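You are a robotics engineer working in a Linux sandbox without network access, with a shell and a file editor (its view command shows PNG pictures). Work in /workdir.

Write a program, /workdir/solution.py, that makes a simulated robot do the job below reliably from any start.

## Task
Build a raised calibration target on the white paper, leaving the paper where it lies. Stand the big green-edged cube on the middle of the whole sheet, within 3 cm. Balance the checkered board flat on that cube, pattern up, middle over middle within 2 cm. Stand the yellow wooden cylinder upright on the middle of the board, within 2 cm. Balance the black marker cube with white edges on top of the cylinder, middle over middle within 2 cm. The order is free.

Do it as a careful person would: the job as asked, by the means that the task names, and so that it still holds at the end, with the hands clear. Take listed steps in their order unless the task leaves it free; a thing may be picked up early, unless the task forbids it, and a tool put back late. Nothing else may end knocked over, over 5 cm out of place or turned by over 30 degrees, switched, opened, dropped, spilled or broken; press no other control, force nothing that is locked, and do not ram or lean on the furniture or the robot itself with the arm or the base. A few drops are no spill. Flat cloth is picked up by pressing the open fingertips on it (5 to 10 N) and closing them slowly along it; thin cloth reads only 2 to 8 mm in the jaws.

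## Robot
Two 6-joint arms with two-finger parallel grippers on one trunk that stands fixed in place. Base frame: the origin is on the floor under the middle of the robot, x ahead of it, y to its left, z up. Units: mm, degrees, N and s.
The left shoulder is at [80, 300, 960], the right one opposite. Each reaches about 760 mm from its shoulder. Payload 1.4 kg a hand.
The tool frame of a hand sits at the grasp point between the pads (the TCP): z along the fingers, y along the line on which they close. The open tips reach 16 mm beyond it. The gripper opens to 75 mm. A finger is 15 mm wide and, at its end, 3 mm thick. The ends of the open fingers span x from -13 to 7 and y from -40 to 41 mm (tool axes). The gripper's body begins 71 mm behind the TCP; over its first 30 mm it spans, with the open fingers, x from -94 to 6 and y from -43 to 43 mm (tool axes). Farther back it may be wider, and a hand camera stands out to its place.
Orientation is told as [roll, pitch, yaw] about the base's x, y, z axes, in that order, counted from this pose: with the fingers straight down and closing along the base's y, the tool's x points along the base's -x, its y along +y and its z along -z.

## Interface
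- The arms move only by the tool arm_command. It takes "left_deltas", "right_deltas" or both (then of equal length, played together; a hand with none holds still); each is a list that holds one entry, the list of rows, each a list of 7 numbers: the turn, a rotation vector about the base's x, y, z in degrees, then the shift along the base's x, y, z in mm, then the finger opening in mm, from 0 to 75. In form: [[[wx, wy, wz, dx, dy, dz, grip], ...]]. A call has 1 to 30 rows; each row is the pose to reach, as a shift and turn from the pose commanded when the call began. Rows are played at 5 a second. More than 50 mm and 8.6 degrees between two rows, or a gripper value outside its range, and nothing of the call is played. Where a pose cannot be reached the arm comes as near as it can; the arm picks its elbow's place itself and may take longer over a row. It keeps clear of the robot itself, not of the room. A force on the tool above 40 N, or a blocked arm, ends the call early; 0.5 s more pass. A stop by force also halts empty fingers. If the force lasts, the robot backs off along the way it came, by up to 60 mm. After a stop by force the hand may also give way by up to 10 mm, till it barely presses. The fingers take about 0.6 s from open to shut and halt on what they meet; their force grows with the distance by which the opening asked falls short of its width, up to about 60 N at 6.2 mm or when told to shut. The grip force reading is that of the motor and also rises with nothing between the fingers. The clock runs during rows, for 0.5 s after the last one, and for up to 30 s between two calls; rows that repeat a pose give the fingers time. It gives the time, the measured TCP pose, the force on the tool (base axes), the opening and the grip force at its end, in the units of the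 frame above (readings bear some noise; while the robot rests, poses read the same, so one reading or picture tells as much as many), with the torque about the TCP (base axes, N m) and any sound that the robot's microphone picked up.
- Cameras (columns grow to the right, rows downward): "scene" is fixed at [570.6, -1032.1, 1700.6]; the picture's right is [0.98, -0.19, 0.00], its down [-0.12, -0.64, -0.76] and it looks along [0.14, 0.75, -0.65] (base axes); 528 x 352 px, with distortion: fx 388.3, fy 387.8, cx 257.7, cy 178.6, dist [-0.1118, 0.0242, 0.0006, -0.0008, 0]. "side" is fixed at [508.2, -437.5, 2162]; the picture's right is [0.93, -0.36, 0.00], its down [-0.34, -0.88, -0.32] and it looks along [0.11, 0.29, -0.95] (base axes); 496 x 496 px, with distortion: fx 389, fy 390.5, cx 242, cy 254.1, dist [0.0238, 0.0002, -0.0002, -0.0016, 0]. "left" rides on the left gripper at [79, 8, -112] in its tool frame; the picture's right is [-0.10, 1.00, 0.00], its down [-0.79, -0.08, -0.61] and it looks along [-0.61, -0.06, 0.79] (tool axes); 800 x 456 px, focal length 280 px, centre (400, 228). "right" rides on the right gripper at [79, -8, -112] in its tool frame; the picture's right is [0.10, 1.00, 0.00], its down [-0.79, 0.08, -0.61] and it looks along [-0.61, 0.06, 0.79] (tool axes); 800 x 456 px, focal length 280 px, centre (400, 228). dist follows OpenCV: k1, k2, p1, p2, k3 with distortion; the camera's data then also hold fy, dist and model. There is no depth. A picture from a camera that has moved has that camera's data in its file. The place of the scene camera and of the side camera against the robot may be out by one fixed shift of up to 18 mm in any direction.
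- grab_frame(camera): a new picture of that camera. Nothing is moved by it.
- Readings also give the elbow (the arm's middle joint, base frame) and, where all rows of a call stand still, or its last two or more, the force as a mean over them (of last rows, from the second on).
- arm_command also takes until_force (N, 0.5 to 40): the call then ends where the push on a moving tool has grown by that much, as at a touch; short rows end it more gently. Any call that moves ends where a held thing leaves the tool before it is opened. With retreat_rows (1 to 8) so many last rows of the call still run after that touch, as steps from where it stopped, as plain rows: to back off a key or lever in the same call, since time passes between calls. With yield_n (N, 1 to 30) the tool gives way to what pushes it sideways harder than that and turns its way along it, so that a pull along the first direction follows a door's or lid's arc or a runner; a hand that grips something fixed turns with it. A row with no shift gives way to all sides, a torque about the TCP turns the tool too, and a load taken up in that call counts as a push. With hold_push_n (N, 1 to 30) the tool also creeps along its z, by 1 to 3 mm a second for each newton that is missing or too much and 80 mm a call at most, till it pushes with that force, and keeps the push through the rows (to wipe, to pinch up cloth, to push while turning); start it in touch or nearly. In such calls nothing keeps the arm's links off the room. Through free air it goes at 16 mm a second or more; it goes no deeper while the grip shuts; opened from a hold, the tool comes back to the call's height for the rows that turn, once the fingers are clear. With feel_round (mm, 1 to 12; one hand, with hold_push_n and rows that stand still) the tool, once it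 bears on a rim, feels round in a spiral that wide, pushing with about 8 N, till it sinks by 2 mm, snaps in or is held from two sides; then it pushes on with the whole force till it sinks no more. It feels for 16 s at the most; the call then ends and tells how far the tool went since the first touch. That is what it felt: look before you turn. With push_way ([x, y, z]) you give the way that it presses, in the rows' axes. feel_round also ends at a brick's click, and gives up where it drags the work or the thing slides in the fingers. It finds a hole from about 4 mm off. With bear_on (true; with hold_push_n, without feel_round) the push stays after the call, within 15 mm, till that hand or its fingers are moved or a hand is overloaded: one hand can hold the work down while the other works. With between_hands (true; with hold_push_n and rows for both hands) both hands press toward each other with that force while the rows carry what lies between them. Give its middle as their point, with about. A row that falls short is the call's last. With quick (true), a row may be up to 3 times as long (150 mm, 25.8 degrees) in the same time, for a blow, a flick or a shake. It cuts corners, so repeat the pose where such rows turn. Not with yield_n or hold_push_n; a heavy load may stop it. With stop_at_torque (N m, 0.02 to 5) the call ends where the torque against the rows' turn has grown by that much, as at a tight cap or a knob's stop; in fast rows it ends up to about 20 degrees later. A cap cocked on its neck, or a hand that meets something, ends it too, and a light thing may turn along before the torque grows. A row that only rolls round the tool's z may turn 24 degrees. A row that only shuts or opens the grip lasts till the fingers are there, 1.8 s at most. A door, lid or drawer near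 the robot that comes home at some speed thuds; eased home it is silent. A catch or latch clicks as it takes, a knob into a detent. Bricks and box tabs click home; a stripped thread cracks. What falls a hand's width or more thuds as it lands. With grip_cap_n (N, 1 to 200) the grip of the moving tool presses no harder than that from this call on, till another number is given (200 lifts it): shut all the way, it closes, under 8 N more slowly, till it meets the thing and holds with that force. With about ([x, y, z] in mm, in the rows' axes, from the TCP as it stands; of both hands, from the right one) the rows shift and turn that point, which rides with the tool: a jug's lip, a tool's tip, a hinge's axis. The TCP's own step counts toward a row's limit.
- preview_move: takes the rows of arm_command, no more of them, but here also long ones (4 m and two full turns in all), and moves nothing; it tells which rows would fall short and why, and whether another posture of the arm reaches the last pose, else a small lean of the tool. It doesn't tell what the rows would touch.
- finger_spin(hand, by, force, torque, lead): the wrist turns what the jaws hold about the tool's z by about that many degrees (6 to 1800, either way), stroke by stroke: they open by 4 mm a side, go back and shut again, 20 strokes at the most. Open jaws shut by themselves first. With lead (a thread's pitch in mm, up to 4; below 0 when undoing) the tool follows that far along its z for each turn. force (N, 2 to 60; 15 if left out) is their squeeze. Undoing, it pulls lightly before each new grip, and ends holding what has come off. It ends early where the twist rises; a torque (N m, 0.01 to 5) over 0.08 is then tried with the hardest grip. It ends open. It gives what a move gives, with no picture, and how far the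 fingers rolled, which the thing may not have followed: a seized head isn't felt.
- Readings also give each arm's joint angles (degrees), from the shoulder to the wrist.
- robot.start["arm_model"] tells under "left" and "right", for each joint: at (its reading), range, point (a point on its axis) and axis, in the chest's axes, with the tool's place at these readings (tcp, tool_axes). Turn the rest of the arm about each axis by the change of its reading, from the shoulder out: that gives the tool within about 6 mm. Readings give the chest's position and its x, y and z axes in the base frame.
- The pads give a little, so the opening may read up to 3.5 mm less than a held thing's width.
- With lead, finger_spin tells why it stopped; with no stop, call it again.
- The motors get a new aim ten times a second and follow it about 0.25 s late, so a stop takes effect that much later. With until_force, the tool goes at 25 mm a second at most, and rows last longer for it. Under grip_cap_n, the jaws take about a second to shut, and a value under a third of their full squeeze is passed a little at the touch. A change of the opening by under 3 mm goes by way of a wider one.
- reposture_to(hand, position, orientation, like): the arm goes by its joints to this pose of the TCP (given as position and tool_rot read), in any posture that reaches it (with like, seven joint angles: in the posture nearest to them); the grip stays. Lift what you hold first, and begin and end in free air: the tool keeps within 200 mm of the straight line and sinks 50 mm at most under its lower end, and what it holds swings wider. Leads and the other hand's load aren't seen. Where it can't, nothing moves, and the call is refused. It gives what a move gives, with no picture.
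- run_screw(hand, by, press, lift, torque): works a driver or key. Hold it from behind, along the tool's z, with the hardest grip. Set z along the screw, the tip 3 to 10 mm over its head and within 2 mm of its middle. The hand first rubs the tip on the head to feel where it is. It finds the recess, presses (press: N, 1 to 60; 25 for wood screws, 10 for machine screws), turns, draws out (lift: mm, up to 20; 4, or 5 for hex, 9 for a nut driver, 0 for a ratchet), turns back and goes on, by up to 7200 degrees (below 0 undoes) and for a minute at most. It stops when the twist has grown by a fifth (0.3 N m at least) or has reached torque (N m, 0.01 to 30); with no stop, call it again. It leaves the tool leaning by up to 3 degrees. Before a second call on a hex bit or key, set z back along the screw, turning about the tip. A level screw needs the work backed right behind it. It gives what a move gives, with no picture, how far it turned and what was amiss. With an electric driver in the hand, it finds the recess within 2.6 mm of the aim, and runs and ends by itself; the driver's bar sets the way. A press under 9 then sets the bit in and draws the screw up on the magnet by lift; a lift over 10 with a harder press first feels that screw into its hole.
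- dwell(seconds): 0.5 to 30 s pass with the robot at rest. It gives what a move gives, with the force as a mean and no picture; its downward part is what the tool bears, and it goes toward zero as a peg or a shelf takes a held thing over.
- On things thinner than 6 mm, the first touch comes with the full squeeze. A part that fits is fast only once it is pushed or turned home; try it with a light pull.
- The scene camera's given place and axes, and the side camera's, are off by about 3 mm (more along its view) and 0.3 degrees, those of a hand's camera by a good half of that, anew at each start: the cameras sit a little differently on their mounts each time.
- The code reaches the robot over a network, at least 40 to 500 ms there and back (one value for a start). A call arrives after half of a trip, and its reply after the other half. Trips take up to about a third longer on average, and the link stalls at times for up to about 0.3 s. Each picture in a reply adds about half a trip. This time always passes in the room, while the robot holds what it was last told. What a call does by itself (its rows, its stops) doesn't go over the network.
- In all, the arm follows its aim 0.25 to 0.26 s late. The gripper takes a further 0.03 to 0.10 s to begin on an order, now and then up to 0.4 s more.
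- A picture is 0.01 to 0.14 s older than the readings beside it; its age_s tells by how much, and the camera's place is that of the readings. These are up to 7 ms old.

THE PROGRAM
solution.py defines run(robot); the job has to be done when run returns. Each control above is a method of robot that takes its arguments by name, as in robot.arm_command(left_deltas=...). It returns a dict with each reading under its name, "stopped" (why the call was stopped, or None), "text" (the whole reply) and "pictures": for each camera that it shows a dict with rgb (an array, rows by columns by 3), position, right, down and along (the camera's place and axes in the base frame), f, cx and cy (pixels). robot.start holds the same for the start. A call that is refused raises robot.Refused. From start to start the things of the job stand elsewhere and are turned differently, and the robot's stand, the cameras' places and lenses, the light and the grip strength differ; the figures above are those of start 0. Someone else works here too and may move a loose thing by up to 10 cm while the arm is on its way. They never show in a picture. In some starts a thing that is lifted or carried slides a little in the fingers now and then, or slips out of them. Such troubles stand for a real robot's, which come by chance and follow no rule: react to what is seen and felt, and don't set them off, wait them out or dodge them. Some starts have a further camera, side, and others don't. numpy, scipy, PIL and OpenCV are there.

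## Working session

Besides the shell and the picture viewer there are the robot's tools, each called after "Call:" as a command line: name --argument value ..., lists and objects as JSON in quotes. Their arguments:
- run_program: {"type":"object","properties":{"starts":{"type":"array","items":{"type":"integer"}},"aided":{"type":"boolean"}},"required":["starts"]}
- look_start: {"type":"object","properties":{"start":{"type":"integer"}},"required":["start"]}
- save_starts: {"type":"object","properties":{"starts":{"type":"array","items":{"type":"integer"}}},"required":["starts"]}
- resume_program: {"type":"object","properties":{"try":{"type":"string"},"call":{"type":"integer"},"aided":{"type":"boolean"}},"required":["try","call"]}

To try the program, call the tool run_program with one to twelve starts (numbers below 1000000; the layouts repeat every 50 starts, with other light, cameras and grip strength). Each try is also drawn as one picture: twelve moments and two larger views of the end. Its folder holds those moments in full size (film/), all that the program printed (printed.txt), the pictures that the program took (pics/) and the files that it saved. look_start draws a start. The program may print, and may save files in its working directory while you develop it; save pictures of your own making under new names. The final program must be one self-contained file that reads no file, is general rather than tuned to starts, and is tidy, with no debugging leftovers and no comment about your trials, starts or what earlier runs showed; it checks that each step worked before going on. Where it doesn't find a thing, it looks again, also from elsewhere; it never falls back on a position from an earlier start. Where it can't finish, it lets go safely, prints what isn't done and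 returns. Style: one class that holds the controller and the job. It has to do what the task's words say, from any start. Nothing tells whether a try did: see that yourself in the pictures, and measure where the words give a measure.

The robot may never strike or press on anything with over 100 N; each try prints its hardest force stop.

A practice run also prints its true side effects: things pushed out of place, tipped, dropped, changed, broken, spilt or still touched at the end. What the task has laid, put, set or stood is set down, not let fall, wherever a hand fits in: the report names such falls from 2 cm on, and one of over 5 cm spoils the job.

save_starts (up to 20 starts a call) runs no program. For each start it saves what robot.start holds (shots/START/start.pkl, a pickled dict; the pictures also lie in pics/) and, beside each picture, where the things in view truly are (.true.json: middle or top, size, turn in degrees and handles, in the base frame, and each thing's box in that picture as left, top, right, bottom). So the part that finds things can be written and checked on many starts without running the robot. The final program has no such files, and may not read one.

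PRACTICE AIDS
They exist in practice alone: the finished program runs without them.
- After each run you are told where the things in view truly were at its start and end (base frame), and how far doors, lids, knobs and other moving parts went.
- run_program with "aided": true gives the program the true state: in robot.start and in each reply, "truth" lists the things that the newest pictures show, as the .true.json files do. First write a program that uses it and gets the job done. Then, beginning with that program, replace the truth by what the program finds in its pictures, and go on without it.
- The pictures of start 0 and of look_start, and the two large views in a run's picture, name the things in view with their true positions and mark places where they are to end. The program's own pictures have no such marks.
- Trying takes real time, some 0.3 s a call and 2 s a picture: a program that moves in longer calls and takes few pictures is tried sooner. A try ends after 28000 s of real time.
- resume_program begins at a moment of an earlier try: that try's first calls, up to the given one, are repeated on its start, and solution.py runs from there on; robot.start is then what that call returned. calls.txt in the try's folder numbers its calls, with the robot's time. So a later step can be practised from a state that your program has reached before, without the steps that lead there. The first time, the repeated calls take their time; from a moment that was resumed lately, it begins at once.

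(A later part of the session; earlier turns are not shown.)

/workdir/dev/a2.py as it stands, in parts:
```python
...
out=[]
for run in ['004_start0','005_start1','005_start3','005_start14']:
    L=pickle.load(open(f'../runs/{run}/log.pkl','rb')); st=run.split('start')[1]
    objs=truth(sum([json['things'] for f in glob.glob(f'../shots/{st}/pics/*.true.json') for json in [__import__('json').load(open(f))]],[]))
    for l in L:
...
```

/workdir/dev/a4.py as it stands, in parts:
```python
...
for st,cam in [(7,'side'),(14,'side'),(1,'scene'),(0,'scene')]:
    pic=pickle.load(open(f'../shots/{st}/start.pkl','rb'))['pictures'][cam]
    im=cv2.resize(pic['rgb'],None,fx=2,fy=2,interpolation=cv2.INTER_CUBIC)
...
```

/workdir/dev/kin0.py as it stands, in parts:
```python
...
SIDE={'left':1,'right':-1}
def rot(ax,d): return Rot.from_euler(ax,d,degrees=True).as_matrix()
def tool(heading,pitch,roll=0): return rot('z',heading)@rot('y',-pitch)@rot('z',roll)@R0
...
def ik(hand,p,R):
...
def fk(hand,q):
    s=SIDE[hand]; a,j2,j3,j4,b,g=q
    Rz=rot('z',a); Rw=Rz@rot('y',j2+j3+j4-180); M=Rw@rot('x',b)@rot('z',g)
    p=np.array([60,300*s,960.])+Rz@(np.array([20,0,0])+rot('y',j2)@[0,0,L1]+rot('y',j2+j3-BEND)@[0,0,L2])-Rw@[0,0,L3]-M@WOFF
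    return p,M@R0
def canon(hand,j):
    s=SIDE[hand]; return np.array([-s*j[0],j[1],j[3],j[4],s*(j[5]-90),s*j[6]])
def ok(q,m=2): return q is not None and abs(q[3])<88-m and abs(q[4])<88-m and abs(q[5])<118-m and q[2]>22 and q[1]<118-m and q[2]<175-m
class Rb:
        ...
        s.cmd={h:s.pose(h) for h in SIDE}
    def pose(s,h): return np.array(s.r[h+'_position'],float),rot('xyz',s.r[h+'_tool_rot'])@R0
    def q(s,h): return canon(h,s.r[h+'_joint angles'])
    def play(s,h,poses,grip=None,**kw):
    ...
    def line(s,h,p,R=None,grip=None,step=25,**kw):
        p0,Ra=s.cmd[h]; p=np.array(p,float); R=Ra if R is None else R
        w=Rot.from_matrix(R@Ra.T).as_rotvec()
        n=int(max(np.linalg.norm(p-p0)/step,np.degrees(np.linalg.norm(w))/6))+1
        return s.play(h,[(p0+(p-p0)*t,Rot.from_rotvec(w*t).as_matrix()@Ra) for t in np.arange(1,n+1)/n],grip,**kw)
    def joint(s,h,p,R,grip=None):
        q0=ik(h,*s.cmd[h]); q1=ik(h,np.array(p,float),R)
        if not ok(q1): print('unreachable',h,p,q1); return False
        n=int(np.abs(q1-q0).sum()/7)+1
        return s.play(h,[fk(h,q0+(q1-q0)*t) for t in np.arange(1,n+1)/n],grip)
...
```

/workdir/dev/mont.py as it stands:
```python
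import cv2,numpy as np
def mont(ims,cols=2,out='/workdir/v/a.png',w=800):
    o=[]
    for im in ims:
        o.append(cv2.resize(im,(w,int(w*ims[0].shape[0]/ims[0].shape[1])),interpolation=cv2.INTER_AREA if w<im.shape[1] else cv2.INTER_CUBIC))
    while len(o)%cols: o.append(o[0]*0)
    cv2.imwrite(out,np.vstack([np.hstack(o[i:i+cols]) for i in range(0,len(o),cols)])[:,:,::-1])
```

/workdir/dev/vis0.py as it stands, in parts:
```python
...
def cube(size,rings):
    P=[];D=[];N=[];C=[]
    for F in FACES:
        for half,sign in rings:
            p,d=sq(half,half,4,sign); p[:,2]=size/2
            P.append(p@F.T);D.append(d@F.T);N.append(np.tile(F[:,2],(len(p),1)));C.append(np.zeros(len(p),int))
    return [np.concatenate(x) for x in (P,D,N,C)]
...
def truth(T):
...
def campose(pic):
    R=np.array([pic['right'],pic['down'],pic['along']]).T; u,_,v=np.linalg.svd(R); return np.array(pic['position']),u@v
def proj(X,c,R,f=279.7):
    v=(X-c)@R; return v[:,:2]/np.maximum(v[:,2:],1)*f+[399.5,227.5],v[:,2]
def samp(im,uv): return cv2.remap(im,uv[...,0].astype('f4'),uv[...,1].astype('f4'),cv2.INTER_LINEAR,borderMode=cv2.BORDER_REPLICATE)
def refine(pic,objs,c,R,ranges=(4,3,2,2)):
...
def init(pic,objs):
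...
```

View /workdir/v/a.png

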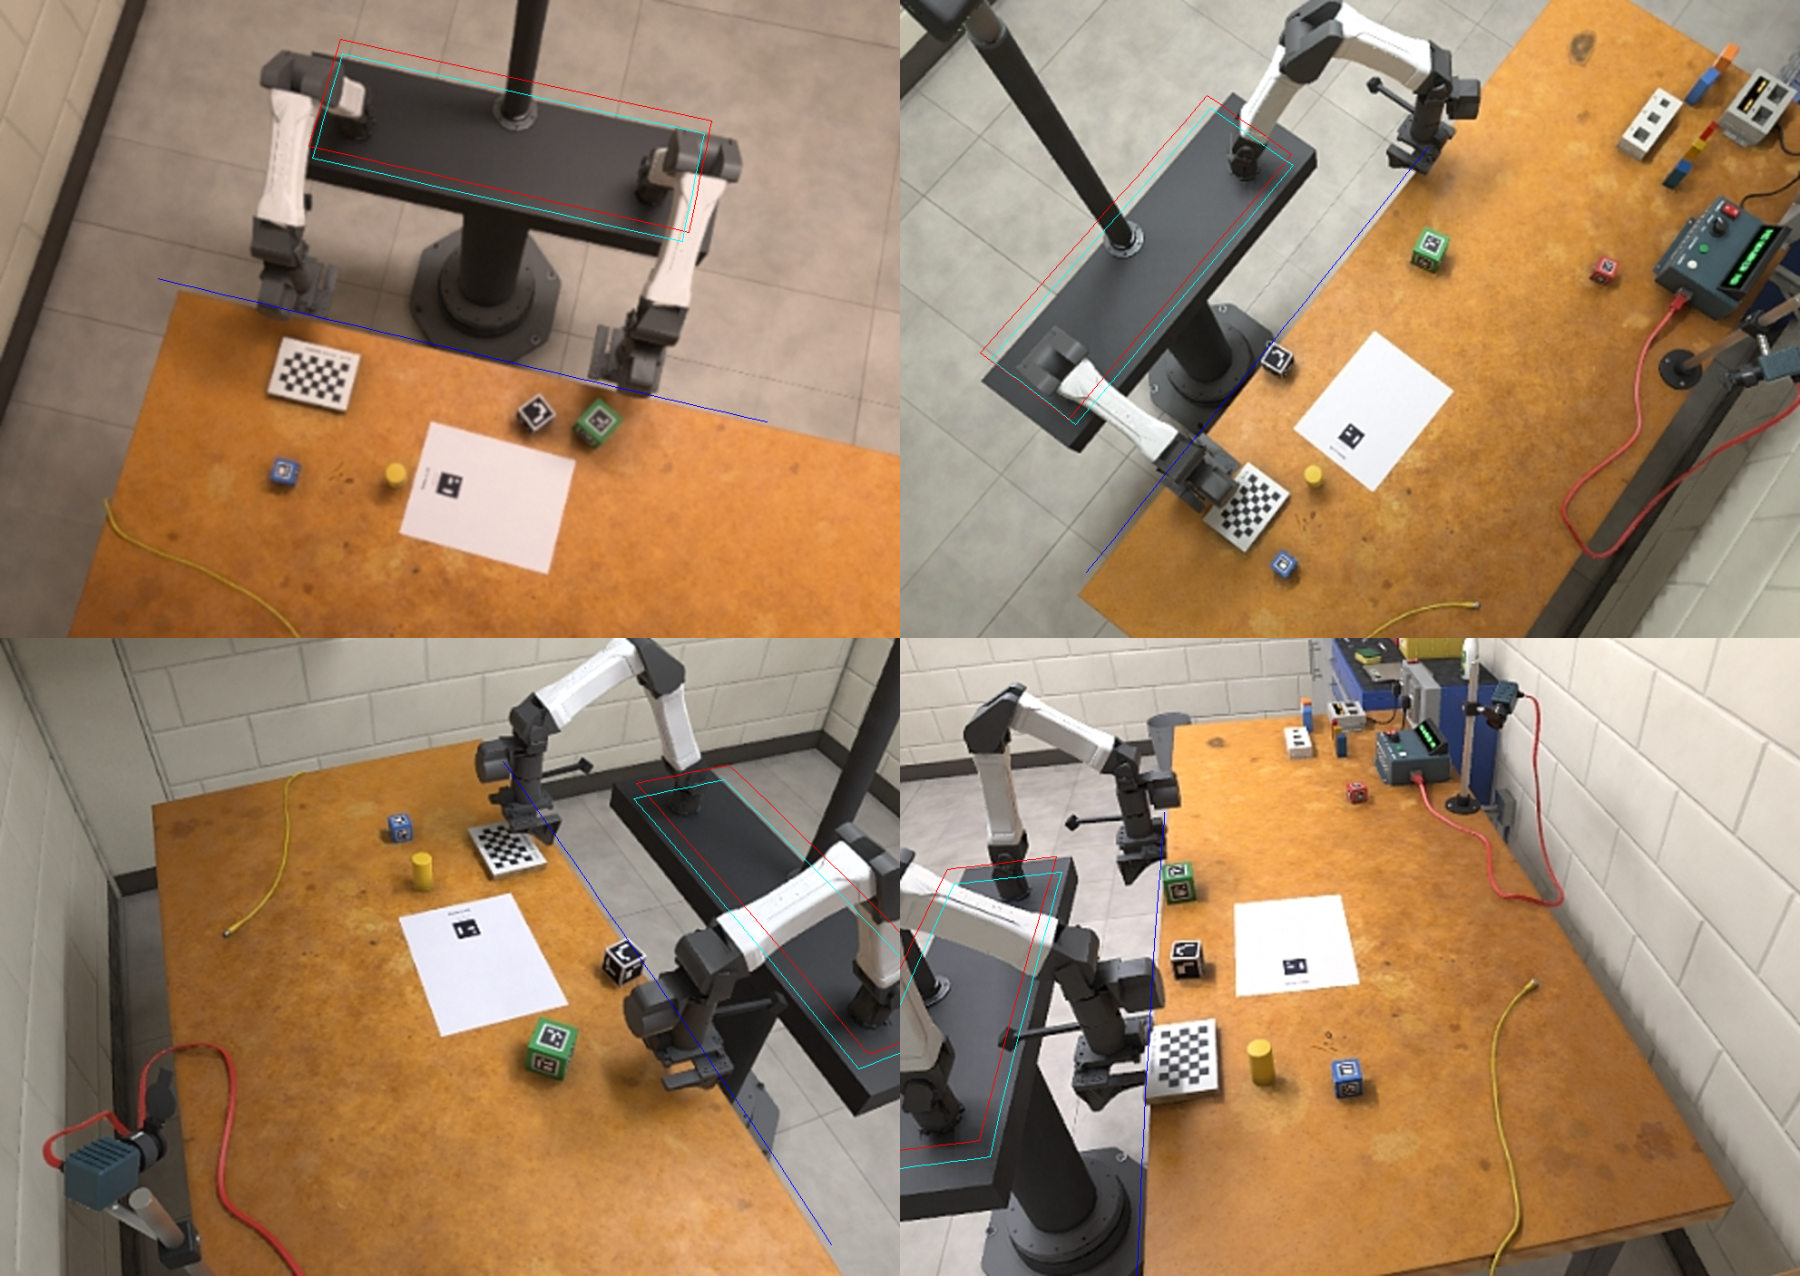

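```bash
cd /workdir/dev; cat > a5.py <<'E'
from vis0 import *; from mont import *; import glob,json
ims=[]
for run in ['005_start3']:
    L=pickle.load(open(f'../runs/{run}/log.pkl','rb')); st=run.split('start')[1]
    objs=truth(sum([json.load(open(f))['things'] for f in glob.glob(f'../shots/{st}/pics/*.true.json')],[]))
    for k,l in enumerate(L):
        i=init(l['pic'],objs)
        r=i and refine(l['pic'],objs,*i)
        if not r or r[2]<.7*r[3] or r[5].max()>.8: continue
        c,R=r[:2]
        xs=np.arange(330,420,.25); ys=np.arange(-400,200,2.)
        X=np.stack(np.meshgrid(xs,ys,[860.]),-1).reshape(-1,3); uv,z=proj(X,c,R); v=((z>0)&(uv[:,0]>0)&(uv[:,0]<800)&(uv[:,1]>0)&(uv[:,1]<456)).reshape(len(ys),-1)
        if v.all(1).mean()<.2: continue
        im=samp(l['pic']['rgb'],uv.reshape(len(ys),-1,2))*v[...,None]; im=np.ascontiguousarray(im)
        for x in range(330,420,10): cv2.line(im,((x-330)*4,0),((x-330)*4,12 if x%50 else 25),(255,0,0))
        cv2.putText(im,f'{k} {c.round()}',(5,45),0,.5,(0,0,255),1); ims.append(im)
mont(ims[:12],4,w=360)
# platform corners from two fixed cameras
def ray(pic,u):
    c,R=campose(pic); K=np.array([[pic['f'],0,pic['cx']],[0,pic['fy'],pic['cy']],[0,0,1]]); n=cv2.undistortPoints(np.array([[u]],float),K,pic['dist'])[0,0]; return c,R@np.r_[n,1]
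s=992/900/2
for st,cam,u in [(14,'side',(1316-900,152)),(14,'side',(1078-900,432)),(1,'scene',(611,790-638)),(1,'scene',(856,1095-638)),(0,'scene',(1072-900,857-638)),(0,'scene',(1008-900,1188-638))]:
    c,d=ray(pickle.load(open(f'../shots/{st}/start.pkl','rb'))['pictures'][cam],np.array(u)*s)
    print([(c+d*(z-c[2])/d[2]).round() for z in (893,875,860)])
E
python3 a5.py
```

```text
[array([180., 418., 893.]), array([171., 428., 875.]), array([164., 436., 860.])]
[array([ 173., -386.,  893.]), array([ 164., -388.,  875.]), array([ 157., -389.,  860.])]
[array([ 205., -376.,  893.]), array([ 191., -398.,  875.]), array([ 179., -417.,  860.])]
[array([207., 432., 893.]), array([193., 425., 875.]), array([181., 420., 860.])]
[array([174., 372., 893.]), array([166., 404., 875.]), array([158., 430., 860.])]
[array([ 195., -465.,  893.]), array([ 186., -452.,  875.]), array([ 179., -441.,  860.])]
```

View /workdir/v/a.png

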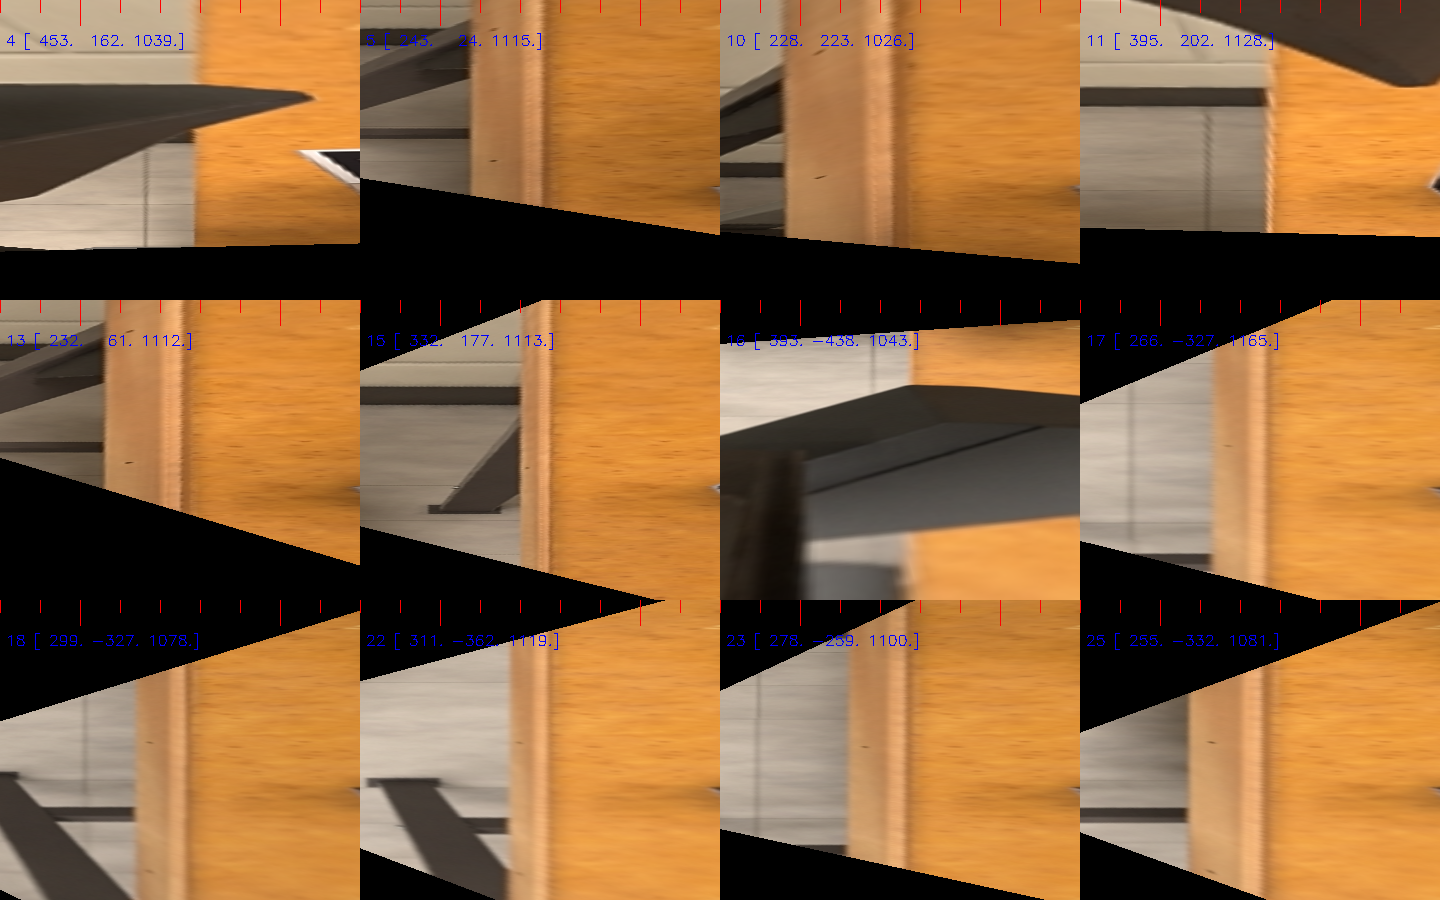

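```bash
cd /workdir/dev; cat > e3.py <<'E'
def run(robot):
    b=Rb(robot)
    for h,s in SIDE.items():
        b.line(h,[b.cmd[h][0][0],b.cmd[h][0][1],960]); b.joint(h,[300,450*s,1080],tool(30*s,30))
    h='left'
    def prev(poses):
        p0,Ra=b.cmd[h]
        rows=[[*Rot.from_matrix(R@Ra.T).as_rotvec(degrees=True),*(np.array(p)-p0),75] for p,R in poses]
        r=robot.preview_move(left_deltas=[np.array(rows).tolist()]); return r['text']
    b.joint(h,[250,0,1000],tool(-55,20))
    print(prev([([130,0,z],tool(-75,0)) for z in range(960,840,-5)]))
    print(prev([([300,0,1000],tool(0,0))]+[([x,0,830],tool(-90,0)) for x in range(280,170,-5)]))
    for roll in (90,-90):
        b.joint(h,[359,-150,1000],tool(-50,70,roll))
        for x in (309,359):
          for y in (-100,-300):
            for pitch in (90,82,75,68):
                o=''
                for psi in (-80,-60,-45,-30,-15):
                    R=tool(psi,pitch,roll)
                    if not ok(ik(h,np.array([x,y,869.]),R)): o+='   ik'; continue
                    t=prev([([x,y,z],R) for z in (960,929,909,899,889,879,869,859)])
                    m=re.search(r'row (\d)',t); o+=' %4s'%('ok' if not m else (960,929,909,899,889,879,869,859)[int(m.group(1))-1])
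                    if m: last=t
                print(roll,x,y,pitch,o)
        print(last)
    # lag study
    b.joint(h,[560,100,1000],tool(-20,50)); rng=np.random.default_rng(0); D=[]
    q=ik(h,*b.cmd[h]); q0=q.copy()
    for i in range(60):
        q=q0+rng.normal(0,[3,.6,.25][i//20],6); m0=b.q(h); b.play(h,[fk(h,q)]*1); m1=b.q(h); b.play(h,[fk(h,q)]*3); D.append((q,m0,m1,b.q(h)))
    pickle.dump(D,open('lag.pkl','wb'))
import re
E
cat kin0.py e3.py > ../solution.py
```

```text
(no output)
```

Call:
run_program --starts '[7]'

```text
start 7: the program crashed; ended at 100 s after 143 calls; force stops 0; side effects: none; picture: runs/006_start7/film.png
truly, at the start (base frame, mm): test cube middle [558.0, 283.0, 890.0], turned -120.0 degrees; workbench top top [864.0, 70.0, 860.0], turned -90.0 degrees; calibration board middle [583.0, -249.0, 869.0], turned -90.0 degrees; wooden cylinder middle [737.0, -51.0, 895.0], turned -26.0 degrees; marker cube middle [566.0, 170.0, 885.0], turned -40.0 degrees; test cube middle [775.0, -250.0, 880.0], turned -90.0 degrees; paper sheet middle [730.0, 120.0, 860.0], its own corners [[627.0, 263.0, 860.0], [617.0, -16.0, 861.0], [833.0, -23.0, 860.0], [843.0, 256.0, 861.0]], 100% lying open
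truly, at the end (base frame, mm): test cube middle [558.0, 283.0, 890.0], turned -120.0 degrees; workbench top top [864.0, 70.0, 860.0], turned -90.0 degrees; calibration board middle [583.0, -249.0, 869.0], turned -90.0 degrees; wooden cylinder middle [737.0, -51.0, 895.0], turned -26.0 degrees; marker cube middle [566.0, 170.0, 885.0], turned -40.0 degrees; paper sheet middle [730.0, 120.0, 860.0], its own corners [[627.0, 263.0, 860.0], [617.0, -16.0, 861.0], [833.0, -23.0, 860.0], [843.0, 256.0, 861.0]], 100% lying open; test cube middle [775.0, -250.0, 880.0], turned -90.0 degrees
k   ok   ok   ik
90 309 -300 68    ok   ok   ok   ok   ik
90 359 -100 90    ik   ik   ik   ik   ik
90 359 -100 82    ok   ok   ok   ok  859
90 359 -100 75    ok   ok   ok   ok   ok
90 359 -100 68    ok   ok   ok   ok   ok
90 359 -300 90    ok   ok   ok  859  889
90 359 -300 82    ok   ok   ok   ok   ok
90 359 -300 75    ok   ok   ok   ok   ok
90 359 -300 68    ok   ok   ok   ok   ik
left hand would fall short: row 5, 6, 7, 8 (row 5: the arm would meet the robot's body; short by 9.0 mm and 0.0 degrees; no clear posture reaches the last pose from here; it does with the tool turned by [3.0, 10.0, -11.0] degrees about the base axes)
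-90 309 -100 90    ik   ik   ik   ik  899
-90 309 -100 82    ik   ik  859  859  859
-90 309 -100 75    ok   ok   ok   ok   ok
-90 309 -100 68    ok   ok   ok   ok   ok
-90 309 -300 90   859  899  899  960   ik
-90 309 -300 82    ok  859  859  929   ik
-90 309 -300 75    ok   ok   ok  909   ik
-90 309 -300 68    ok   ok   ok   ok   ik
-90 359 -100 90    ik   ik   ik   ik  899
-90 359 -100 82    ok   ok  859  859  859
-90 359 -100 75    ok   ok   ok   ok   ok
-90 359 -100 68    ok   ok   ok   ok   ok
-90 359 -300 90    ok   ok  889  899   ik
-90 359 -300 82    ok   ok  859  859   ik
-90 359 -300 75    ok   ok   ok   ok   ik
-90 359 -300 68    ok   ok   ok   ok   ik
left hand would fall short: row 8 (row 8: the arm would meet the robot's body; short by 6.0 mm and 0.0 degrees; no clear posture reaches the last pose from here; it does with the tool turned by [4.0, 10.0, -11.0] degrees about the base axes)
Traceback (most recent call last):
  File "solution.py", line 90, in run
    q=q0+rng.normal(0,[3,.6,.25][i//20],6); m0=b.q(h); b.play(h,[fk(h,q)]*1); m1=b.q(h); b.play(h,[fk(h,q)]*3); D.append((q,m0,m1,b.q(h)))
                                                       ~~~~~~^^^^^^^^^^^^^^^
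  File "solution.py", line 37, in play
    s.r=s.robot.arm_command(**{h+'_deltas':[np.array(rows).tolist()]},**kw)
        ~~~~~~~~~~~~~~~~~~~^^^^^^^^^^^^^^^^^^^^^^^^^^^^^^^^^^^^^^^^^^^^^^^^
Refused: row 1 steps farther than a row can; nothing moved
```

```bash
cd /workdir/dev; head -12 ../runs/006_start7/printed.txt | cut -c1-500; python3 - <<'E'
from kin0 import *
np.set_printoptions(linewidth=200,suppress=True,precision=2)
for run in ['005_start1','005_start3','005_start14']:
  L=pickle.load(open(f'../runs/{run}/log.pkl','rb'))
  for h in SIDE:
    S=[l for l in L if l['cam']==h]; qc=np.array([ik(h,*l['cmd'][h]) for l in S]); qm=np.array([canon(h,l['read'][h+'_joint angles']) for l in S])
    e=(qm-qc)[1:]; s=np.sign(np.diff(qc,axis=0))
    c=[np.polyfit(s[:,i],e[:,i],1) for i in range(6)]
    print(run,h,'lag',np.array(c)[:,0],'bias',np.array(c)[:,1],'res',np.array([np.std(e[:,i]-np.polyval(c[i],s[:,i])) for i in range(6)]))
E
```

```text
left hand would fall short: row 19, 20, 21, 22, 23, 24 (row 19: the arm would meet the robot's body; short by 6.0 mm and 0.0 degrees; no clear posture reaches the last pose from here)
left hand would fall short: row 1, 16, 17, 18, 19, 20, 21, 22, 23 (row 1: joint 4 at its end (1 is at the shoulder); short by 4.0 mm and 3.0 degrees; no clear posture reaches the last pose from here)
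90 309 -100 90    ik   ik   ik   ik   ik
90 309 -100 82    ok   ik   ik  859  859
90 309 -100 75    ok   ok   ok   ok   ok
90 309 -100 68    ok   ok   ok   ok   ik
90 309 -300 90    ok  869  879  899  899
90 309 -300 82    ok  859  859  859  859
90 309 -300 75    ok   ok   ok   ok   ik
90 309 -300 68    ok   ok   ok   ok   ik
90 359 -100 90    ik   ik   ik   ik   ik
90 359 -100 82    ok   ok   ok   ok  859
005_start1 left lag [-0.15 -0.43 -0.39 -0.48 -0.2  -0.3 ] bias [-0.02  0.03 -0.1   0.06  0.   -0.01] res [0.21 0.16 0.21 0.25 0.28 0.18]
005_start1 right lag [-0.23 -0.49 -0.42 -0.3  -0.41 -0.33] bias [-0.04  0.1  -0.03  0.09  0.01 -0.01] res [0.17 0.19 0.15 0.18 0.25 0.17]
005_start3 left lag [-0.19 -0.49 -0.34 -0.36 -0.36 -0.3 ] bias [-0.02  0.12 -0.22  0.17  0.04 -0.06] res [0.1  0.19 0.34 0.24 0.19 0.14]
005_start3 right lag [-0.18 -0.38 -0.39 -0.49 -0.32 -0.35] bias [ 0.08  0.08 -0.08  0.17 -0.09 -0.04] res [0.08 0.17 0.26 0.32 0.12 0.16]
005_start14 left lag [-0.22 -0.56 -0.4  -0.34 -0.41 -0.22] bias [ 0.01  0.11 -0.07  0.12 -0.03 -0.06] res [0.12 0.24 0.4  0.36 0.15 0.13]
005_start14 right lag [-0.26 -0.48 -0.45 -0.51 -0.33 -0.34] bias [-0.05 -0.01  0.08  0.09 -0.01 -0.02] res [0.1  0.14 0.28 0.28 0.19 0.16]
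```

```bash
cd /workdir/dev; cat > p1_geometry.py <<'E'
"""Builds a raised calibration target on the paper: green cube, board, cylinder, marker cube.

The hand cameras fit edge models of the things. One Kalman filter joins these fits into the
things' places and into each arm's calibration. Grips and routes are chosen by searching a
kinematic and collision model. The board is too wide for the jaws, so it is first drawn over the
bench's front edge and then taken by its rim.

Units are mm and degrees. A pose is a 4 x 4 matrix in the base frame; most functions also take
stacks of poses.
"""
from itertools import product

import cv2
import numpy as np
from scipy.spatial.transform import Rotation

# ---------------------------------------------------------------- the things

BENCH_Z = 860.0
LAYERS = ("green", "board", "cylinder", "marker")
SIZE = {
    "paper": np.array([279.4, 215.9, 0.5]),
    "board": np.array([150.0, 110.0, 18.0]),
    "green": np.array([60.0, 60.0, 60.0]),
    "marker": np.array([50.0, 50.0, 50.0]),
    "cylinder": np.array([36.0, 36.0, 70.0]),
    "blue": np.array([40.0, 40.0, 40.0]),
}
LABEL = {"paper": "paper", "board": "checkered board", "green": "green cube",
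         "marker": "marker cube", "cylinder": "cylinder", "blue": "blue cube"}
SUPPORT = dict(zip(LAYERS, ("paper",) + LAYERS))
ALLOWED_OFFSET = {"green": 30.0, "board": 20.0, "cylinder": 20.0, "marker": 20.0}
WANTED_OFFSET = {"green": 23.0, "board": 11.0, "cylinder": 11.0, "marker": 11.0}

# ---------------------------------------------------------------- the robot

SIDE = {"left": 1, "right": -1}
OTHER = {"left": "right", "right": "left"}
OPEN = 75.0
SHOULDER, UPPER_ARM, FOREARM, WRIST_LINK, FOREARM_BEND = 20.0, 264.0, 252.2, 73.9, 13.77
TCP_TO_WRIST = np.array([-43.6, 0.0, -166.6])
JOINT_LOW = np.array([-110.0, -80.0, 20.0, -88.0, -88.0, -118.0])
JOINT_HIGH = np.array([110.0, 118.0, 172.0, 88.0, 88.0, 118.0])
JOINT_LAG = np.array([0.17, 0.40, 0.33, 0.33, 0.27, 0.25])
PLATFORM_MIDDLE, PLATFORM_HALF = np.array([20.0, 0.0, 835.0]), np.array([150.0, 425.0, 27.0])
FINGERS_DOWN = np.diag([-1.0, 1.0, -1.0, 1.0])

# Spheres (x, y, z, radius) in the tool frame; a finger's y counts from its inner face.
FINGER_SPHERES = np.array(
    [(x, 2.5, z, 2.5) for x in (-10.5, -3, 4.5) for z in (13.5, 0)]
    + [(x, 4, -15, 4) for x in (-15, -6, 3)] + [(x, 7, -32, 7) for x in (-30, -15, 0)]
    + [(x, 10, -48, 10) for x in (-52, -28, -3)] + [(x, 13, -62, 13) for x in (-78, -54, -30, -6)])
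BODY_SPHERES = np.array(
    [(x, y, -86, 17) for x in (-79, -44, -9) for y in (-33, 0, 33)]
    + [(-44, 0, z, 32) for z in (-115, -142, -167)] + [(x, 0, -120, 7) for x in (5, 30, 55)])
CAMERA_RADIUS = 18.0

# How far an arm may be from its readings: joint zeros, base pose, camera mount, joint play.
ARM_SPREAD = np.array([0.6, 0.6, 0.7, 3.0, 2.0, 3.0,
                       9.0, 3.0, 3.0, 0.4, 0.4, 0.1,
                       1.7, 1.7, 1.7, 0.2, 0.2, 0.2,
                       0.1, 0.1, 0.1, 0.15, 0.15, 0.15])
ZEROS, BASE, MOUNT, PLAY = (slice(i, i + 6) for i in (0, 6, 12, 18))


# ---------------------------------------------------------------- poses and kinematics

def about(axis, degrees):
    """Turn about the axis "x", "y" or "z"."""
    angle = np.radians(np.asarray(degrees, float))
    i, j = {"x": (1, 2), "y": (2, 0), "z": (0, 1)}[axis]
    pose = np.tile(np.eye(4), angle.shape + (1, 1))
    pose[..., i, i] = pose[..., j, j] = np.cos(angle)
    pose[..., j, i], pose[..., i, j] = np.sin(angle), -np.sin(angle)
    return pose


def shift(vector):
    vector = np.asarray(vector, float)
    pose = np.tile(np.eye(4), vector.shape[:-1] + (1, 1))
    pose[..., :3, 3] = vector
    return pose


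def rise(height):
    return shift(np.multiply.outer(height, [0.0, 0.0, 1.0]))


def inverse(pose):
    return np.linalg.inv(pose)


def carry_points(pose, points):
    return points @ np.swapaxes(pose[..., :3, :3], -1, -2) + pose[..., None, :3, 3]


def nudged(pose, step):
    """The pose shifted by step[:3] and turned about its own origin by the vector step[3:]."""
    result = pose.copy()
    result[:3, 3] += step[:3]
    result[:3, :3] = cv2.Rodrigues(np.radians(step[3:]))[0] @ pose[:3, :3]
    return result


def step_between(start, end):
    """The step for which nudged(start, step) is end."""
    turn = Rotation.from_matrix(end[:3, :3] @ start[:3, :3].T).as_rotvec(degrees=True)
    return np.r_[end[:3, 3] - start[:3, 3], turn]


def distance(a, b):
    return float(np.linalg.norm(a[:3, 3] - b[:3, 3]))


def bearing(vector):
    return np.degrees(np.arctan2(vector[..., 1], vector[..., 0]))


def tilt(pose):
    return float(np.degrees(np.arccos(np.clip(pose[2, 2], -1, 1))))


def pointing(heading, pitch, roll=0.0):
    """Tool orientation: pitch 0 is straight down, 90 is level along the heading."""
    return about("z", heading) @ about("y", -np.asarray(pitch)) @ about("z", roll) @ FINGERS_DOWN


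def arm_frames(joints):
    """Poses of elbow, forearm's end, wrist and tool, seen from the arm's foot."""
    swing, shoulder, elbow, pitch, yaw, roll = np.moveaxis(joints, -1, 0)
    upper = about("z", swing) @ shift([SHOULDER, 0, 0]) @ about("y", shoulder) @ rise(UPPER_ARM)
    fore = upper @ about("y", elbow - FOREARM_BEND) @ rise(FOREARM)
    wrist = fore @ about("y", pitch + FOREARM_BEND - 180) @ rise(-WRIST_LINK)
    tool = wrist @ about("x", yaw) @ about("z", roll) @ FINGERS_DOWN @ shift(-TCP_TO_WRIST)
    return upper, fore, wrist, tool


def arm_joints(tool):
    """Joint angles for a tool pose seen from the arm's foot; too far a pose gives a stretched arm."""
    wrist = (tool @ shift(TCP_TO_WRIST))[..., :3, 3]
    swing = bearing(wrist)
    local = about("z", -swing) @ tool @ FINGERS_DOWN
    yaw = -np.arcsin(np.clip(local[..., 1, 2], -1, 1))
    lean = np.arctan2(local[..., 0, 2], local[..., 2, 2])
    roll = np.arctan2(local[..., 1, 0], local[..., 1, 1])
    out = np.hypot(wrist[..., 0], wrist[..., 1]) - SHOULDER + WRIST_LINK * np.sin(lean)
    up = wrist[..., 2] + WRIST_LINK * np.cos(lean)
    fold = (out ** 2 + up ** 2 - UPPER_ARM ** 2 - FOREARM ** 2) / (2 * UPPER_ARM * FOREARM)
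    fold = np.arccos(np.clip(fold, -1, 1))
    shoulder = np.arctan2(out, up) - np.arctan2(FOREARM * np.sin(fold),
                                                UPPER_ARM + FOREARM * np.cos(fold))
    elbow = fold + np.radians(FOREARM_BEND)
    angles = np.degrees([shoulder, elbow, lean + np.pi - shoulder - elbow, yaw, roll])
    return np.stack([swing, *angles], axis=-1)


def joint_margin(joints):
    return np.minimum(joints - JOINT_LOW, JOINT_HIGH - joints).min(axis=-1)


def straight_line(start, end, spacing):
    step = step_between(start, end)
    count = int(max(np.linalg.norm(step[:3]) / spacing, np.linalg.norm(step[3:]) / 4)) + 1
    return np.array([nudged(start, step * t) for t in np.linspace(0, 1, count + 1)])


# ---------------------------------------------------------------- shapes

CUBE_TURNS = np.array([face @ about("z", spin) for spin in (0, 90, 180, 270) for face in (
    np.eye(4), about("x", 90), about("x", -90), about("y", 90), about("y", -90), about("x", 180))])


def corners(name):
    if name != "cylinder":
        return np.array(list(product((-0.5, 0.5), repeat=3))) * SIZE[name]
    angles = np.radians(np.arange(0, 360, 10))
    return np.array([(np.cos(a), np.sin(a), end) for a in angles for end in (-1, 1)]) * SIZE[name] / 2


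def skin(name):
    """Points spread over a thing's surface."""
    axes = [np.linspace(-size / 2, size / 2, int(size / 28) + 2) for size in SIZE[name]]
    points = np.array(list(product(*axes)))
    if name == "cylinder":
        points[:, :2] *= SIZE[name][0] / 2 / np.maximum(np.hypot(*points.T[:2]), 1)[:, None]
    return points


def box_distance(points, half):
    outside = np.abs(points) - half
    return np.linalg.norm(np.maximum(outside, 0), axis=-1) + np.minimum(outside.max(axis=-1), 0)


def thing_distance(name, pose, points):
    local = (points - pose[:3, 3]) @ pose[:3, :3]
    if name == "cylinder":
        local = np.stack([np.hypot(local[..., 0], local[..., 1]), local[..., 2]], axis=-1)
        return box_distance(local, SIZE[name][1:] / 2)
    return box_distance(local, SIZE[name] / 2)


def likest(name, pose, model):
    """Of the poses in which the thing looks just the same, the one turned most like model."""
    if name == "cylinder":
        axis = pose[:3, 2] * (1 if pose[:3, 2] @ model[:3, 2] >= 0 else -1)
        turn = Rotation.align_vectors([axis], [model[:3, 2]])[0].as_rotvec(degrees=True)
        return nudged(model, np.r_[pose[:3, 3] - model[:3, 3], turn])
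    turns = {"board": np.eye(4)[None], "paper": about("z", [0, 180])}.get(name, CUBE_TURNS)
    options = pose @ turns
    return options[np.argmax((options[:, :3, :3] * model[:3, :3]).sum(axis=(1, 2)))]


def standing(name, place, yaw, level):
    return shift([place[0], place[1], level + SIZE[name][2] / 2]) @ about("z", yaw)


def top_of(name, pose):
    return float(carry_points(pose, corners(name))[:, 2].max())


def bottom_of(name, pose):
    return float(carry_points(pose, corners(name))[:, 2].min())

E
cat > p2_vision.py <<'E'

# ---------------------------------------------------------------- vision

# The picture channel in which a thing stands out from the bench, and the one that hints at it.
OUTLINE_CHANNEL = {"board": "pale", "green": "green", "marker": "pale", "cylinder": "yellow",
                   "blue": "blue"}
BLOB_CHANNEL = {"paper": "white", "board": "dark", "green": "green", "marker": "dark",
                "cylinder": "yellow", "blue": "blue"}
LEAST_EDGE = 5.0


def frame_edges(middle, half, spacing, outward, gap):
    """Edge samples round a rectangle: point, way to the brighter side, face normal, spacing, gap.

    The gap is how far off the edge may be searched before a like one comes.
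    """
    rows = []
    for axis, side in product((0, 1), (-1, 1)):
        count = max(2, round(2 * half[1 - axis] / spacing))
        for along in (np.arange(count) + 0.5) / count * 2 - 1:
            point, way = np.array(middle, float), np.zeros(3)
            point[axis] += side * half[axis]
            point[1 - axis] += along * (half[1 - axis] - 1)
            way[axis] = side * outward
            rows.append([*point, *way, 0, 0, 1, spacing, gap])
    return np.array(rows)


def cube_print(name, squares):
    face = np.vstack([frame_edges((0, 0, SIZE[name][2] / 2), (half, half), 4, outward, gap)
                      for half, outward, gap in squares])
    return np.vstack([np.hstack([face[:, i:i + 3] @ turn[:3, :3].T for i in (0, 3, 6)] + [face[:, 9:]])
                      for turn in CUBE_TURNS[:6]])


PRINTED = {
    "paper": ("white", frame_edges((0, 0, 0), SIZE["paper"] / 2, 8, -1, 60)),
    "board": ("grey", np.vstack([frame_edges((15 * i - 52.5, 15 * j - 24, 9), (7.5, 7.5), 7, 1, 12)
                                 for i in range(8) for j in range(5) if (i + j) % 2 == 0])),
    "green": ("grey", cube_print("green", [(16, 1, 5), (20, -1, 4.5)])),
    "marker": ("grey", cube_print("marker", [(21, 1, 6)])),
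    "blue": ("grey", cube_print("blue", [(10.5, 1, 3.5)])),
}


def picture_pose(picture):
    pose = shift(picture["position"])
    axes = np.array([picture["right"], picture["down"], picture["along"]], float).T
    pose[:3, :3] = Rotation.from_matrix(axes).as_matrix()
    return pose


def project(view, points):
    """Pixels and depths of points in the base frame."""
    local = (points - view["pose"][:3, 3]) @ view["pose"][:3, :3]
    return local[..., :2] / np.maximum(local[..., 2:], 1) * view["f"] + view["centre"], local[..., 2]


def sample(image, pixels):
    pixels = np.atleast_2d(pixels[..., 0]).astype("f4"), np.atleast_2d(pixels[..., 1]).astype("f4")
    return cv2.remap(image, *pixels, cv2.INTER_LINEAR, borderMode=cv2.BORDER_REPLICATE)


def make_view(picture, mount, opening):
    """A hand camera's picture as channels, with a mask of what its own hand leaves free."""
    rgb = cv2.GaussianBlur(picture["rgb"].astype("f4"), (0, 0), 0.7)
    r, g, b = np.moveaxis(rgb, -1, 0)
    warm = np.maximum(r, g)
    view = {
        "f": picture["f"], "centre": np.array([picture["cx"], picture["cy"]]) - 0.5, "pose": mount,
        "grey": rgb.mean(axis=2), "white": rgb.min(axis=2), "dark": 255 - rgb.max(axis=2),
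        "pale": 120 * np.minimum((b + 8) / (warm + 8), 1),
        "green": 150 * np.maximum((g - np.maximum(r, b)) / (g + 20), -0.1),
        "blue": 150 * np.maximum((b - warm) / (b + 20), -0.1),
        "yellow": 250 * np.maximum((np.minimum(r, g) - b) / (warm + 20), 0.3),
    }
    finger = np.array([(7, 0, 17), (-13, 0, 17), (7, 4, 17), (7, 27, -58), (7, 27, -75),
                       (7, 0, -75), (-85, 0, -60)]) + [0, opening / 2, 0]
    body = np.array(list(product((-94, 7), (-60, 60), (-125, -62))))
    hidden = np.zeros(rgb.shape[:2], np.uint8)
    for part in (finger, finger * [1, -1, 1], body):
        cv2.fillConvexPoly(hidden, cv2.convexHull(project(view, part)[0].astype(np.int32)), 1)
    hidden[[0, -1]] = hidden[:, [0, -1]] = 1
    view["free"] = 1 - cv2.dilate(hidden, np.ones((9, 9), np.uint8))
    wood = (view["free"] > 0) & (r > g * 1.15) & (g > b * 1.5) & (r > 80)
    view["wood"] = {key: float(np.median(view[key][wood])) if wood.any() else 0.0
                    for key in ("white", "dark", "pale", "yellow")}
    return view


def in_sight(view, points, name=None):
    """Which points lie in the picture, behind neither the hand nor another thing."""
    pixels, depth = project(view, points)
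    visible = (depth > 20) & (sample(view["free"], pixels).reshape(depth.shape) > 0)
    for other, pose in view["things"].items():
        if other not in (name, "paper"):
            local = (points - pose[:3, 3]) @ pose[:3, :3]
            ray = (view["pose"][:3, 3] - points) @ pose[:3, :3] + 1e-9
            half = SIZE[other] / 2 + [1.5, 1.5, -2]
            near, far = np.sort([(-half - local) / ray, (half - local) / ray], axis=0)
            visible &= np.maximum(near.max(axis=-1), 0) >= np.minimum(far.min(axis=-1), 1)
    return visible


def printed_edges(view, name, pose):
    """Visible samples of the print: point, normal in the picture, length and gap in pixels."""
    table = PRINTED[name][1]
    points = carry_points(pose, table[:, :3])
    way, facing = table[:, 3:6] @ pose[:3, :3].T, table[:, 6:9] @ pose[:3, :3].T
    ray = view["pose"][:3, 3] - points
    pixels = project(view, points)[0]
    along = project(view, points + np.cross(way, facing))[0] - pixels
    length = np.linalg.norm(along, axis=1) + 1e-9
    normals = along[:, ::-1] * [1, -1] / length[:, None]
    across = (normals * (project(view, points + way)[0] - pixels)).sum(axis=1)
    gaps = np.abs(across) * table[:, 10]
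    keep = ((ray * facing).sum(axis=1) > 0.12 * np.linalg.norm(ray, axis=1)) & (gaps > 2.2)
    edges = np.column_stack([points, normals * np.sign(across)[:, None], length * table[:, 9], gaps])
    return edges[keep & in_sight(view, points, name)]


def outline_edges(view, name, pose):
    """Visible samples of the silhouette, in the same form."""
    points = carry_points(pose, corners(name))
    pixels, depth = project(view, points)
    if depth.min() < 20:
        return np.empty((0, 7))
    hull = cv2.convexHull(pixels.astype("f4"), returnPoints=False).ravel()
    rows = []
    for i, j in zip(hull, np.roll(hull, 1)):
        along = pixels[j] - pixels[i]
        length = np.hypot(*along) + 1e-9
        normal = np.array([along[1], -along[0]]) / length
        normal *= np.sign(normal @ (pixels.mean(axis=0) - pixels[i]))
        count = min(int(length / 5) + 1, 30)
        rows += [[*(points[i] + (points[j] - points[i]) * (k + 0.5) / count), *normal, length / count, 40]
                 for k in range(count)]
    edges = np.array(rows)
    return edges[in_sight(view, edges[:, :3], name)]


def match_edges(view, channel, edges, reach):
    """How far along its normal each sample finds its edge in the picture; nan where it finds none."""
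    if not len(edges):
        return np.empty(0)
    offsets = np.arange(-reach - 1, reach + 1.01, 0.5)
    pixels = project(view, edges[:, :3])[0][:, None] + edges[:, None, 3:5] * offsets[:, None]
    profile = sample(view[channel], pixels)
    slope = profile[:, 2:] - profile[:, :-2]
    before, here, after, offsets = slope[:, :-2], slope[:, 1:-1], slope[:, 2:], offsets[2:-2]
    peak = (here >= before) & (here >= after) & (here > LEAST_EDGE) & (np.abs(offsets) <= edges[:, 6:])
    merit = peak * here * np.exp(-0.5 * (offsets / reach) ** 2)
    best = np.arange(len(edges)), merit.argmax(axis=1)
    bend = np.minimum((before - 2 * here + after)[best], -1e-3)
    return np.where(peak[best], offsets[best[1]] + 0.25 * (before - after)[best] / bend, np.nan)


def edge_sets(view, name, pose):
    """Channel and samples of a thing's edges; the set that proves the thing best comes first."""
    sets = [(PRINTED[name][0], printed_edges(view, name, pose))] if name in PRINTED else []
    if name in OUTLINE_CHANNEL:
        sets.append((OUTLINE_CHANNEL[name], outline_edges(view, name, pose)))
    return sets


def fit_pose(view, name, guess, spread, reach):
    """Fits a thing's edges to the picture, searching from `reach` pixels down to two.

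    Gives the pose, its information matrix, the share of the edges that were found and the length
    of those in sight. `spread` is the covariance of the guess.
    """
    pose, prior, information = guess, np.linalg.inv(spread), np.zeros((6, 6))
    reaches = [r for r in (30, 22, 16, 12, 9, 6, 4) if r <= reach] + [3, 2, 2]
    for reach in reaches:
        sets = edge_sets(view, name, pose)
        if len(sets) == 2 and reach > 8 and len(sets[1][1]) > 10:
            sets = sets[1:]
        edges = np.vstack([edges for _, edges in sets])
        found = np.concatenate([match_edges(view, *each, reach) for each in sets])
        trust = np.concatenate([np.full(len(e), 0.1 if k else 1.0) for k, (_, e) in enumerate(sets)])
        trust *= np.minimum(edges[:, 5] / 5, 1)
        edges, trust, found = (a[np.isfinite(found)] for a in (edges, trust, found))
        if len(edges) < 8:
            return None
        pixels, depth = project(view, edges[:, :3])
        normals = edges[:, 3:5]
        outward = (normals * (pixels - view["centre"])).sum(axis=1)
        gain = np.column_stack([normals * view["f"], -outward]) / depth[:, None] @ view["pose"][:3, :3].T
        gain = np.hstack([gain, np.radians(np.cross(edges[:, :3] - pose[:3, 3], gain))])
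        noise, step = max(0.6, reach / 4), np.zeros(6)
        for softness in (3, 1.5, 1):
            weight = trust / (noise ** 2 + ((found - gain @ step) / softness) ** 2)
            information = gain.T @ (gain * weight[:, None])
            step = np.linalg.solve(information + prior,
                                   gain.T @ (weight * found) + prior @ step_between(pose, guess))
        pose = nudged(pose, step)
    sets = edge_sets(view, name, pose)
    shares = [edges[np.abs(match_edges(view, channel, edges, 2.5)) < (2.0 if k else 1.2), 5].sum()
              / (edges[:, 5].sum() + 1e-9) for k, (channel, edges) in enumerate(sets)]
    share = shares[0] * (name not in ("green", "blue") or shares[1] > 0.3)
    return {"pose": pose, "information": information, "share": share, "length": sets[0][1][:, 5].sum()}


def convincing(fit, share):
    return fit is not None and fit["share"] >= share and fit["length"] >= 100


def blob_middles(view, name, height):
    """Places at this height where the picture has a patch of about the thing's colour and size."""
    channel, wood = BLOB_CHANNEL[name], view["wood"]
    level = {"white": wood["white"] * 1.3 + 55, "dark": 255 - (255 - wood["dark"]) * 0.42,
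             "yellow": wood["yellow"] + 28, "green": 15, "blue": 25}[channel]
    mask = ((view[channel] > level) & (view["free"] > 0)).astype(np.uint8)
    if channel != "white":
        mask = cv2.morphologyEx(mask, cv2.MORPH_CLOSE, np.ones((9, 9), np.uint8))
    mask = cv2.morphologyEx(mask, cv2.MORPH_OPEN, np.ones((3, 3), np.uint8))
    camera, places = view["pose"], []
    for contour in cv2.findContours(mask, cv2.RETR_EXTERNAL, cv2.CHAIN_APPROX_SIMPLE)[0]:
        hull = cv2.convexHull(contour)[:, 0]
        rays = np.column_stack([(hull - view["centre"]) / view["f"], np.ones(len(hull))]) @ camera[:3, :3].T
        if cv2.contourArea(hull) < 120 or rays[:, 2].max() > -0.03 or camera[2, 3] < height + 10:
            continue
        patch = (camera[:2, 3] + rays[:, :2] * (height - camera[2, 3]) / rays[:, 2:]).astype("f4")
        place = np.r_[cv2.minAreaRect(patch)[0], height]
        whole = project(view, corners(name) + place)[0].astype("f4")
        part = cv2.contourArea(hull) / (cv2.contourArea(cv2.convexHull(whole)) + 1e-9)
        if 0.2 < part < 1.8 and 280 < place[0] < 1000 and abs(place[1]) < 650:
            places.append(place)
    return places


def front_edge_samples(view):
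    """The x at which the bench's top begins, for each line of y that shows it."""
    xs, ys = np.arange(240, 640, 0.5), np.arange(-450, 450, 6.0)
    points = np.stack(np.meshgrid(xs, ys, [BENCH_Z]), axis=-1)[:, :, 0]
    pixels, depth = project(view, points)
    usable = in_sight(view, points) & (depth < 450)
    wood = sample(view["pale"], pixels) < view["wood"]["pale"] + 11
    samples = []
    for seen, top in zip(usable, wood):
        runs = np.convolve(seen & top, np.ones(30), "valid") == 30
        first = runs.argmax()
        if runs.any() and first >= 30 and seen[first - 30:first].all() and top[first - 30:first].mean() < 0.3:
            samples.append(xs[first])
    return samples

E
cat > t1.py <<'E'
import pickle,sys,glob,json
exec(open('p1_geometry.py').read()+open('p2_vision.py').read())
from mont import mont
L=pickle.load(open('../runs/005_start3/log.pkl','rb'))
import kin0
ims=[]
for l in [L[2],L[18]]:
    h=l['cam']; T=shift(l['read'][h+'_position']); T[:3,:3]=kin0.rot('xyz',l['read'][h+'_tool_rot'])@kin0.R0
    q=arm_joints(shift([-60,-300*SIDE[h],-960])@T); print(q,kin0.ik(h,T[:3,3],T[:3,:3]),np.abs(shift([60,300*SIDE[h],960])@arm_frames(q)[3]-T).max())
    v=make_view(l['pic'],inverse(T)@picture_pose(l['pic']),75); print(v['wood'])
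    im=l['pic']['rgb'].copy(); im[v['free']==0,0]=200; ims.append(im)
    ims+= [np.dstack([np.clip(v[k],0,255).astype('u1')]*3) for k in ('yellow','pale')]
mont(ims,3,w=600)
E
python3 t1.py
```

```text
[-19.31579061  14.05320046  76.73660647  64.91091079  13.18980144
  14.74257807] [-19.31579061  14.05320046  76.73660647  64.91091079  13.18980144
  14.74257807] 1.1368683772161603e-13
{'white': 54.271671295166016, 'dark': 42.428009033203125, 'pale': 33.98530197143555, 'yellow': 87.13925170898438}
[-0.35545225  2.79329161 95.48175759 56.62589699 12.04073662 16.34121715] [-0.35545225  2.79329161 95.48175759 56.62589699 12.04073662 16.34121715] 5.684341886080802e-14
{'white': 51.57688903808594, 'dark': 75.33354187011719, 'pale': 36.79866409301758, 'yellow': 85.11209106445312}
```

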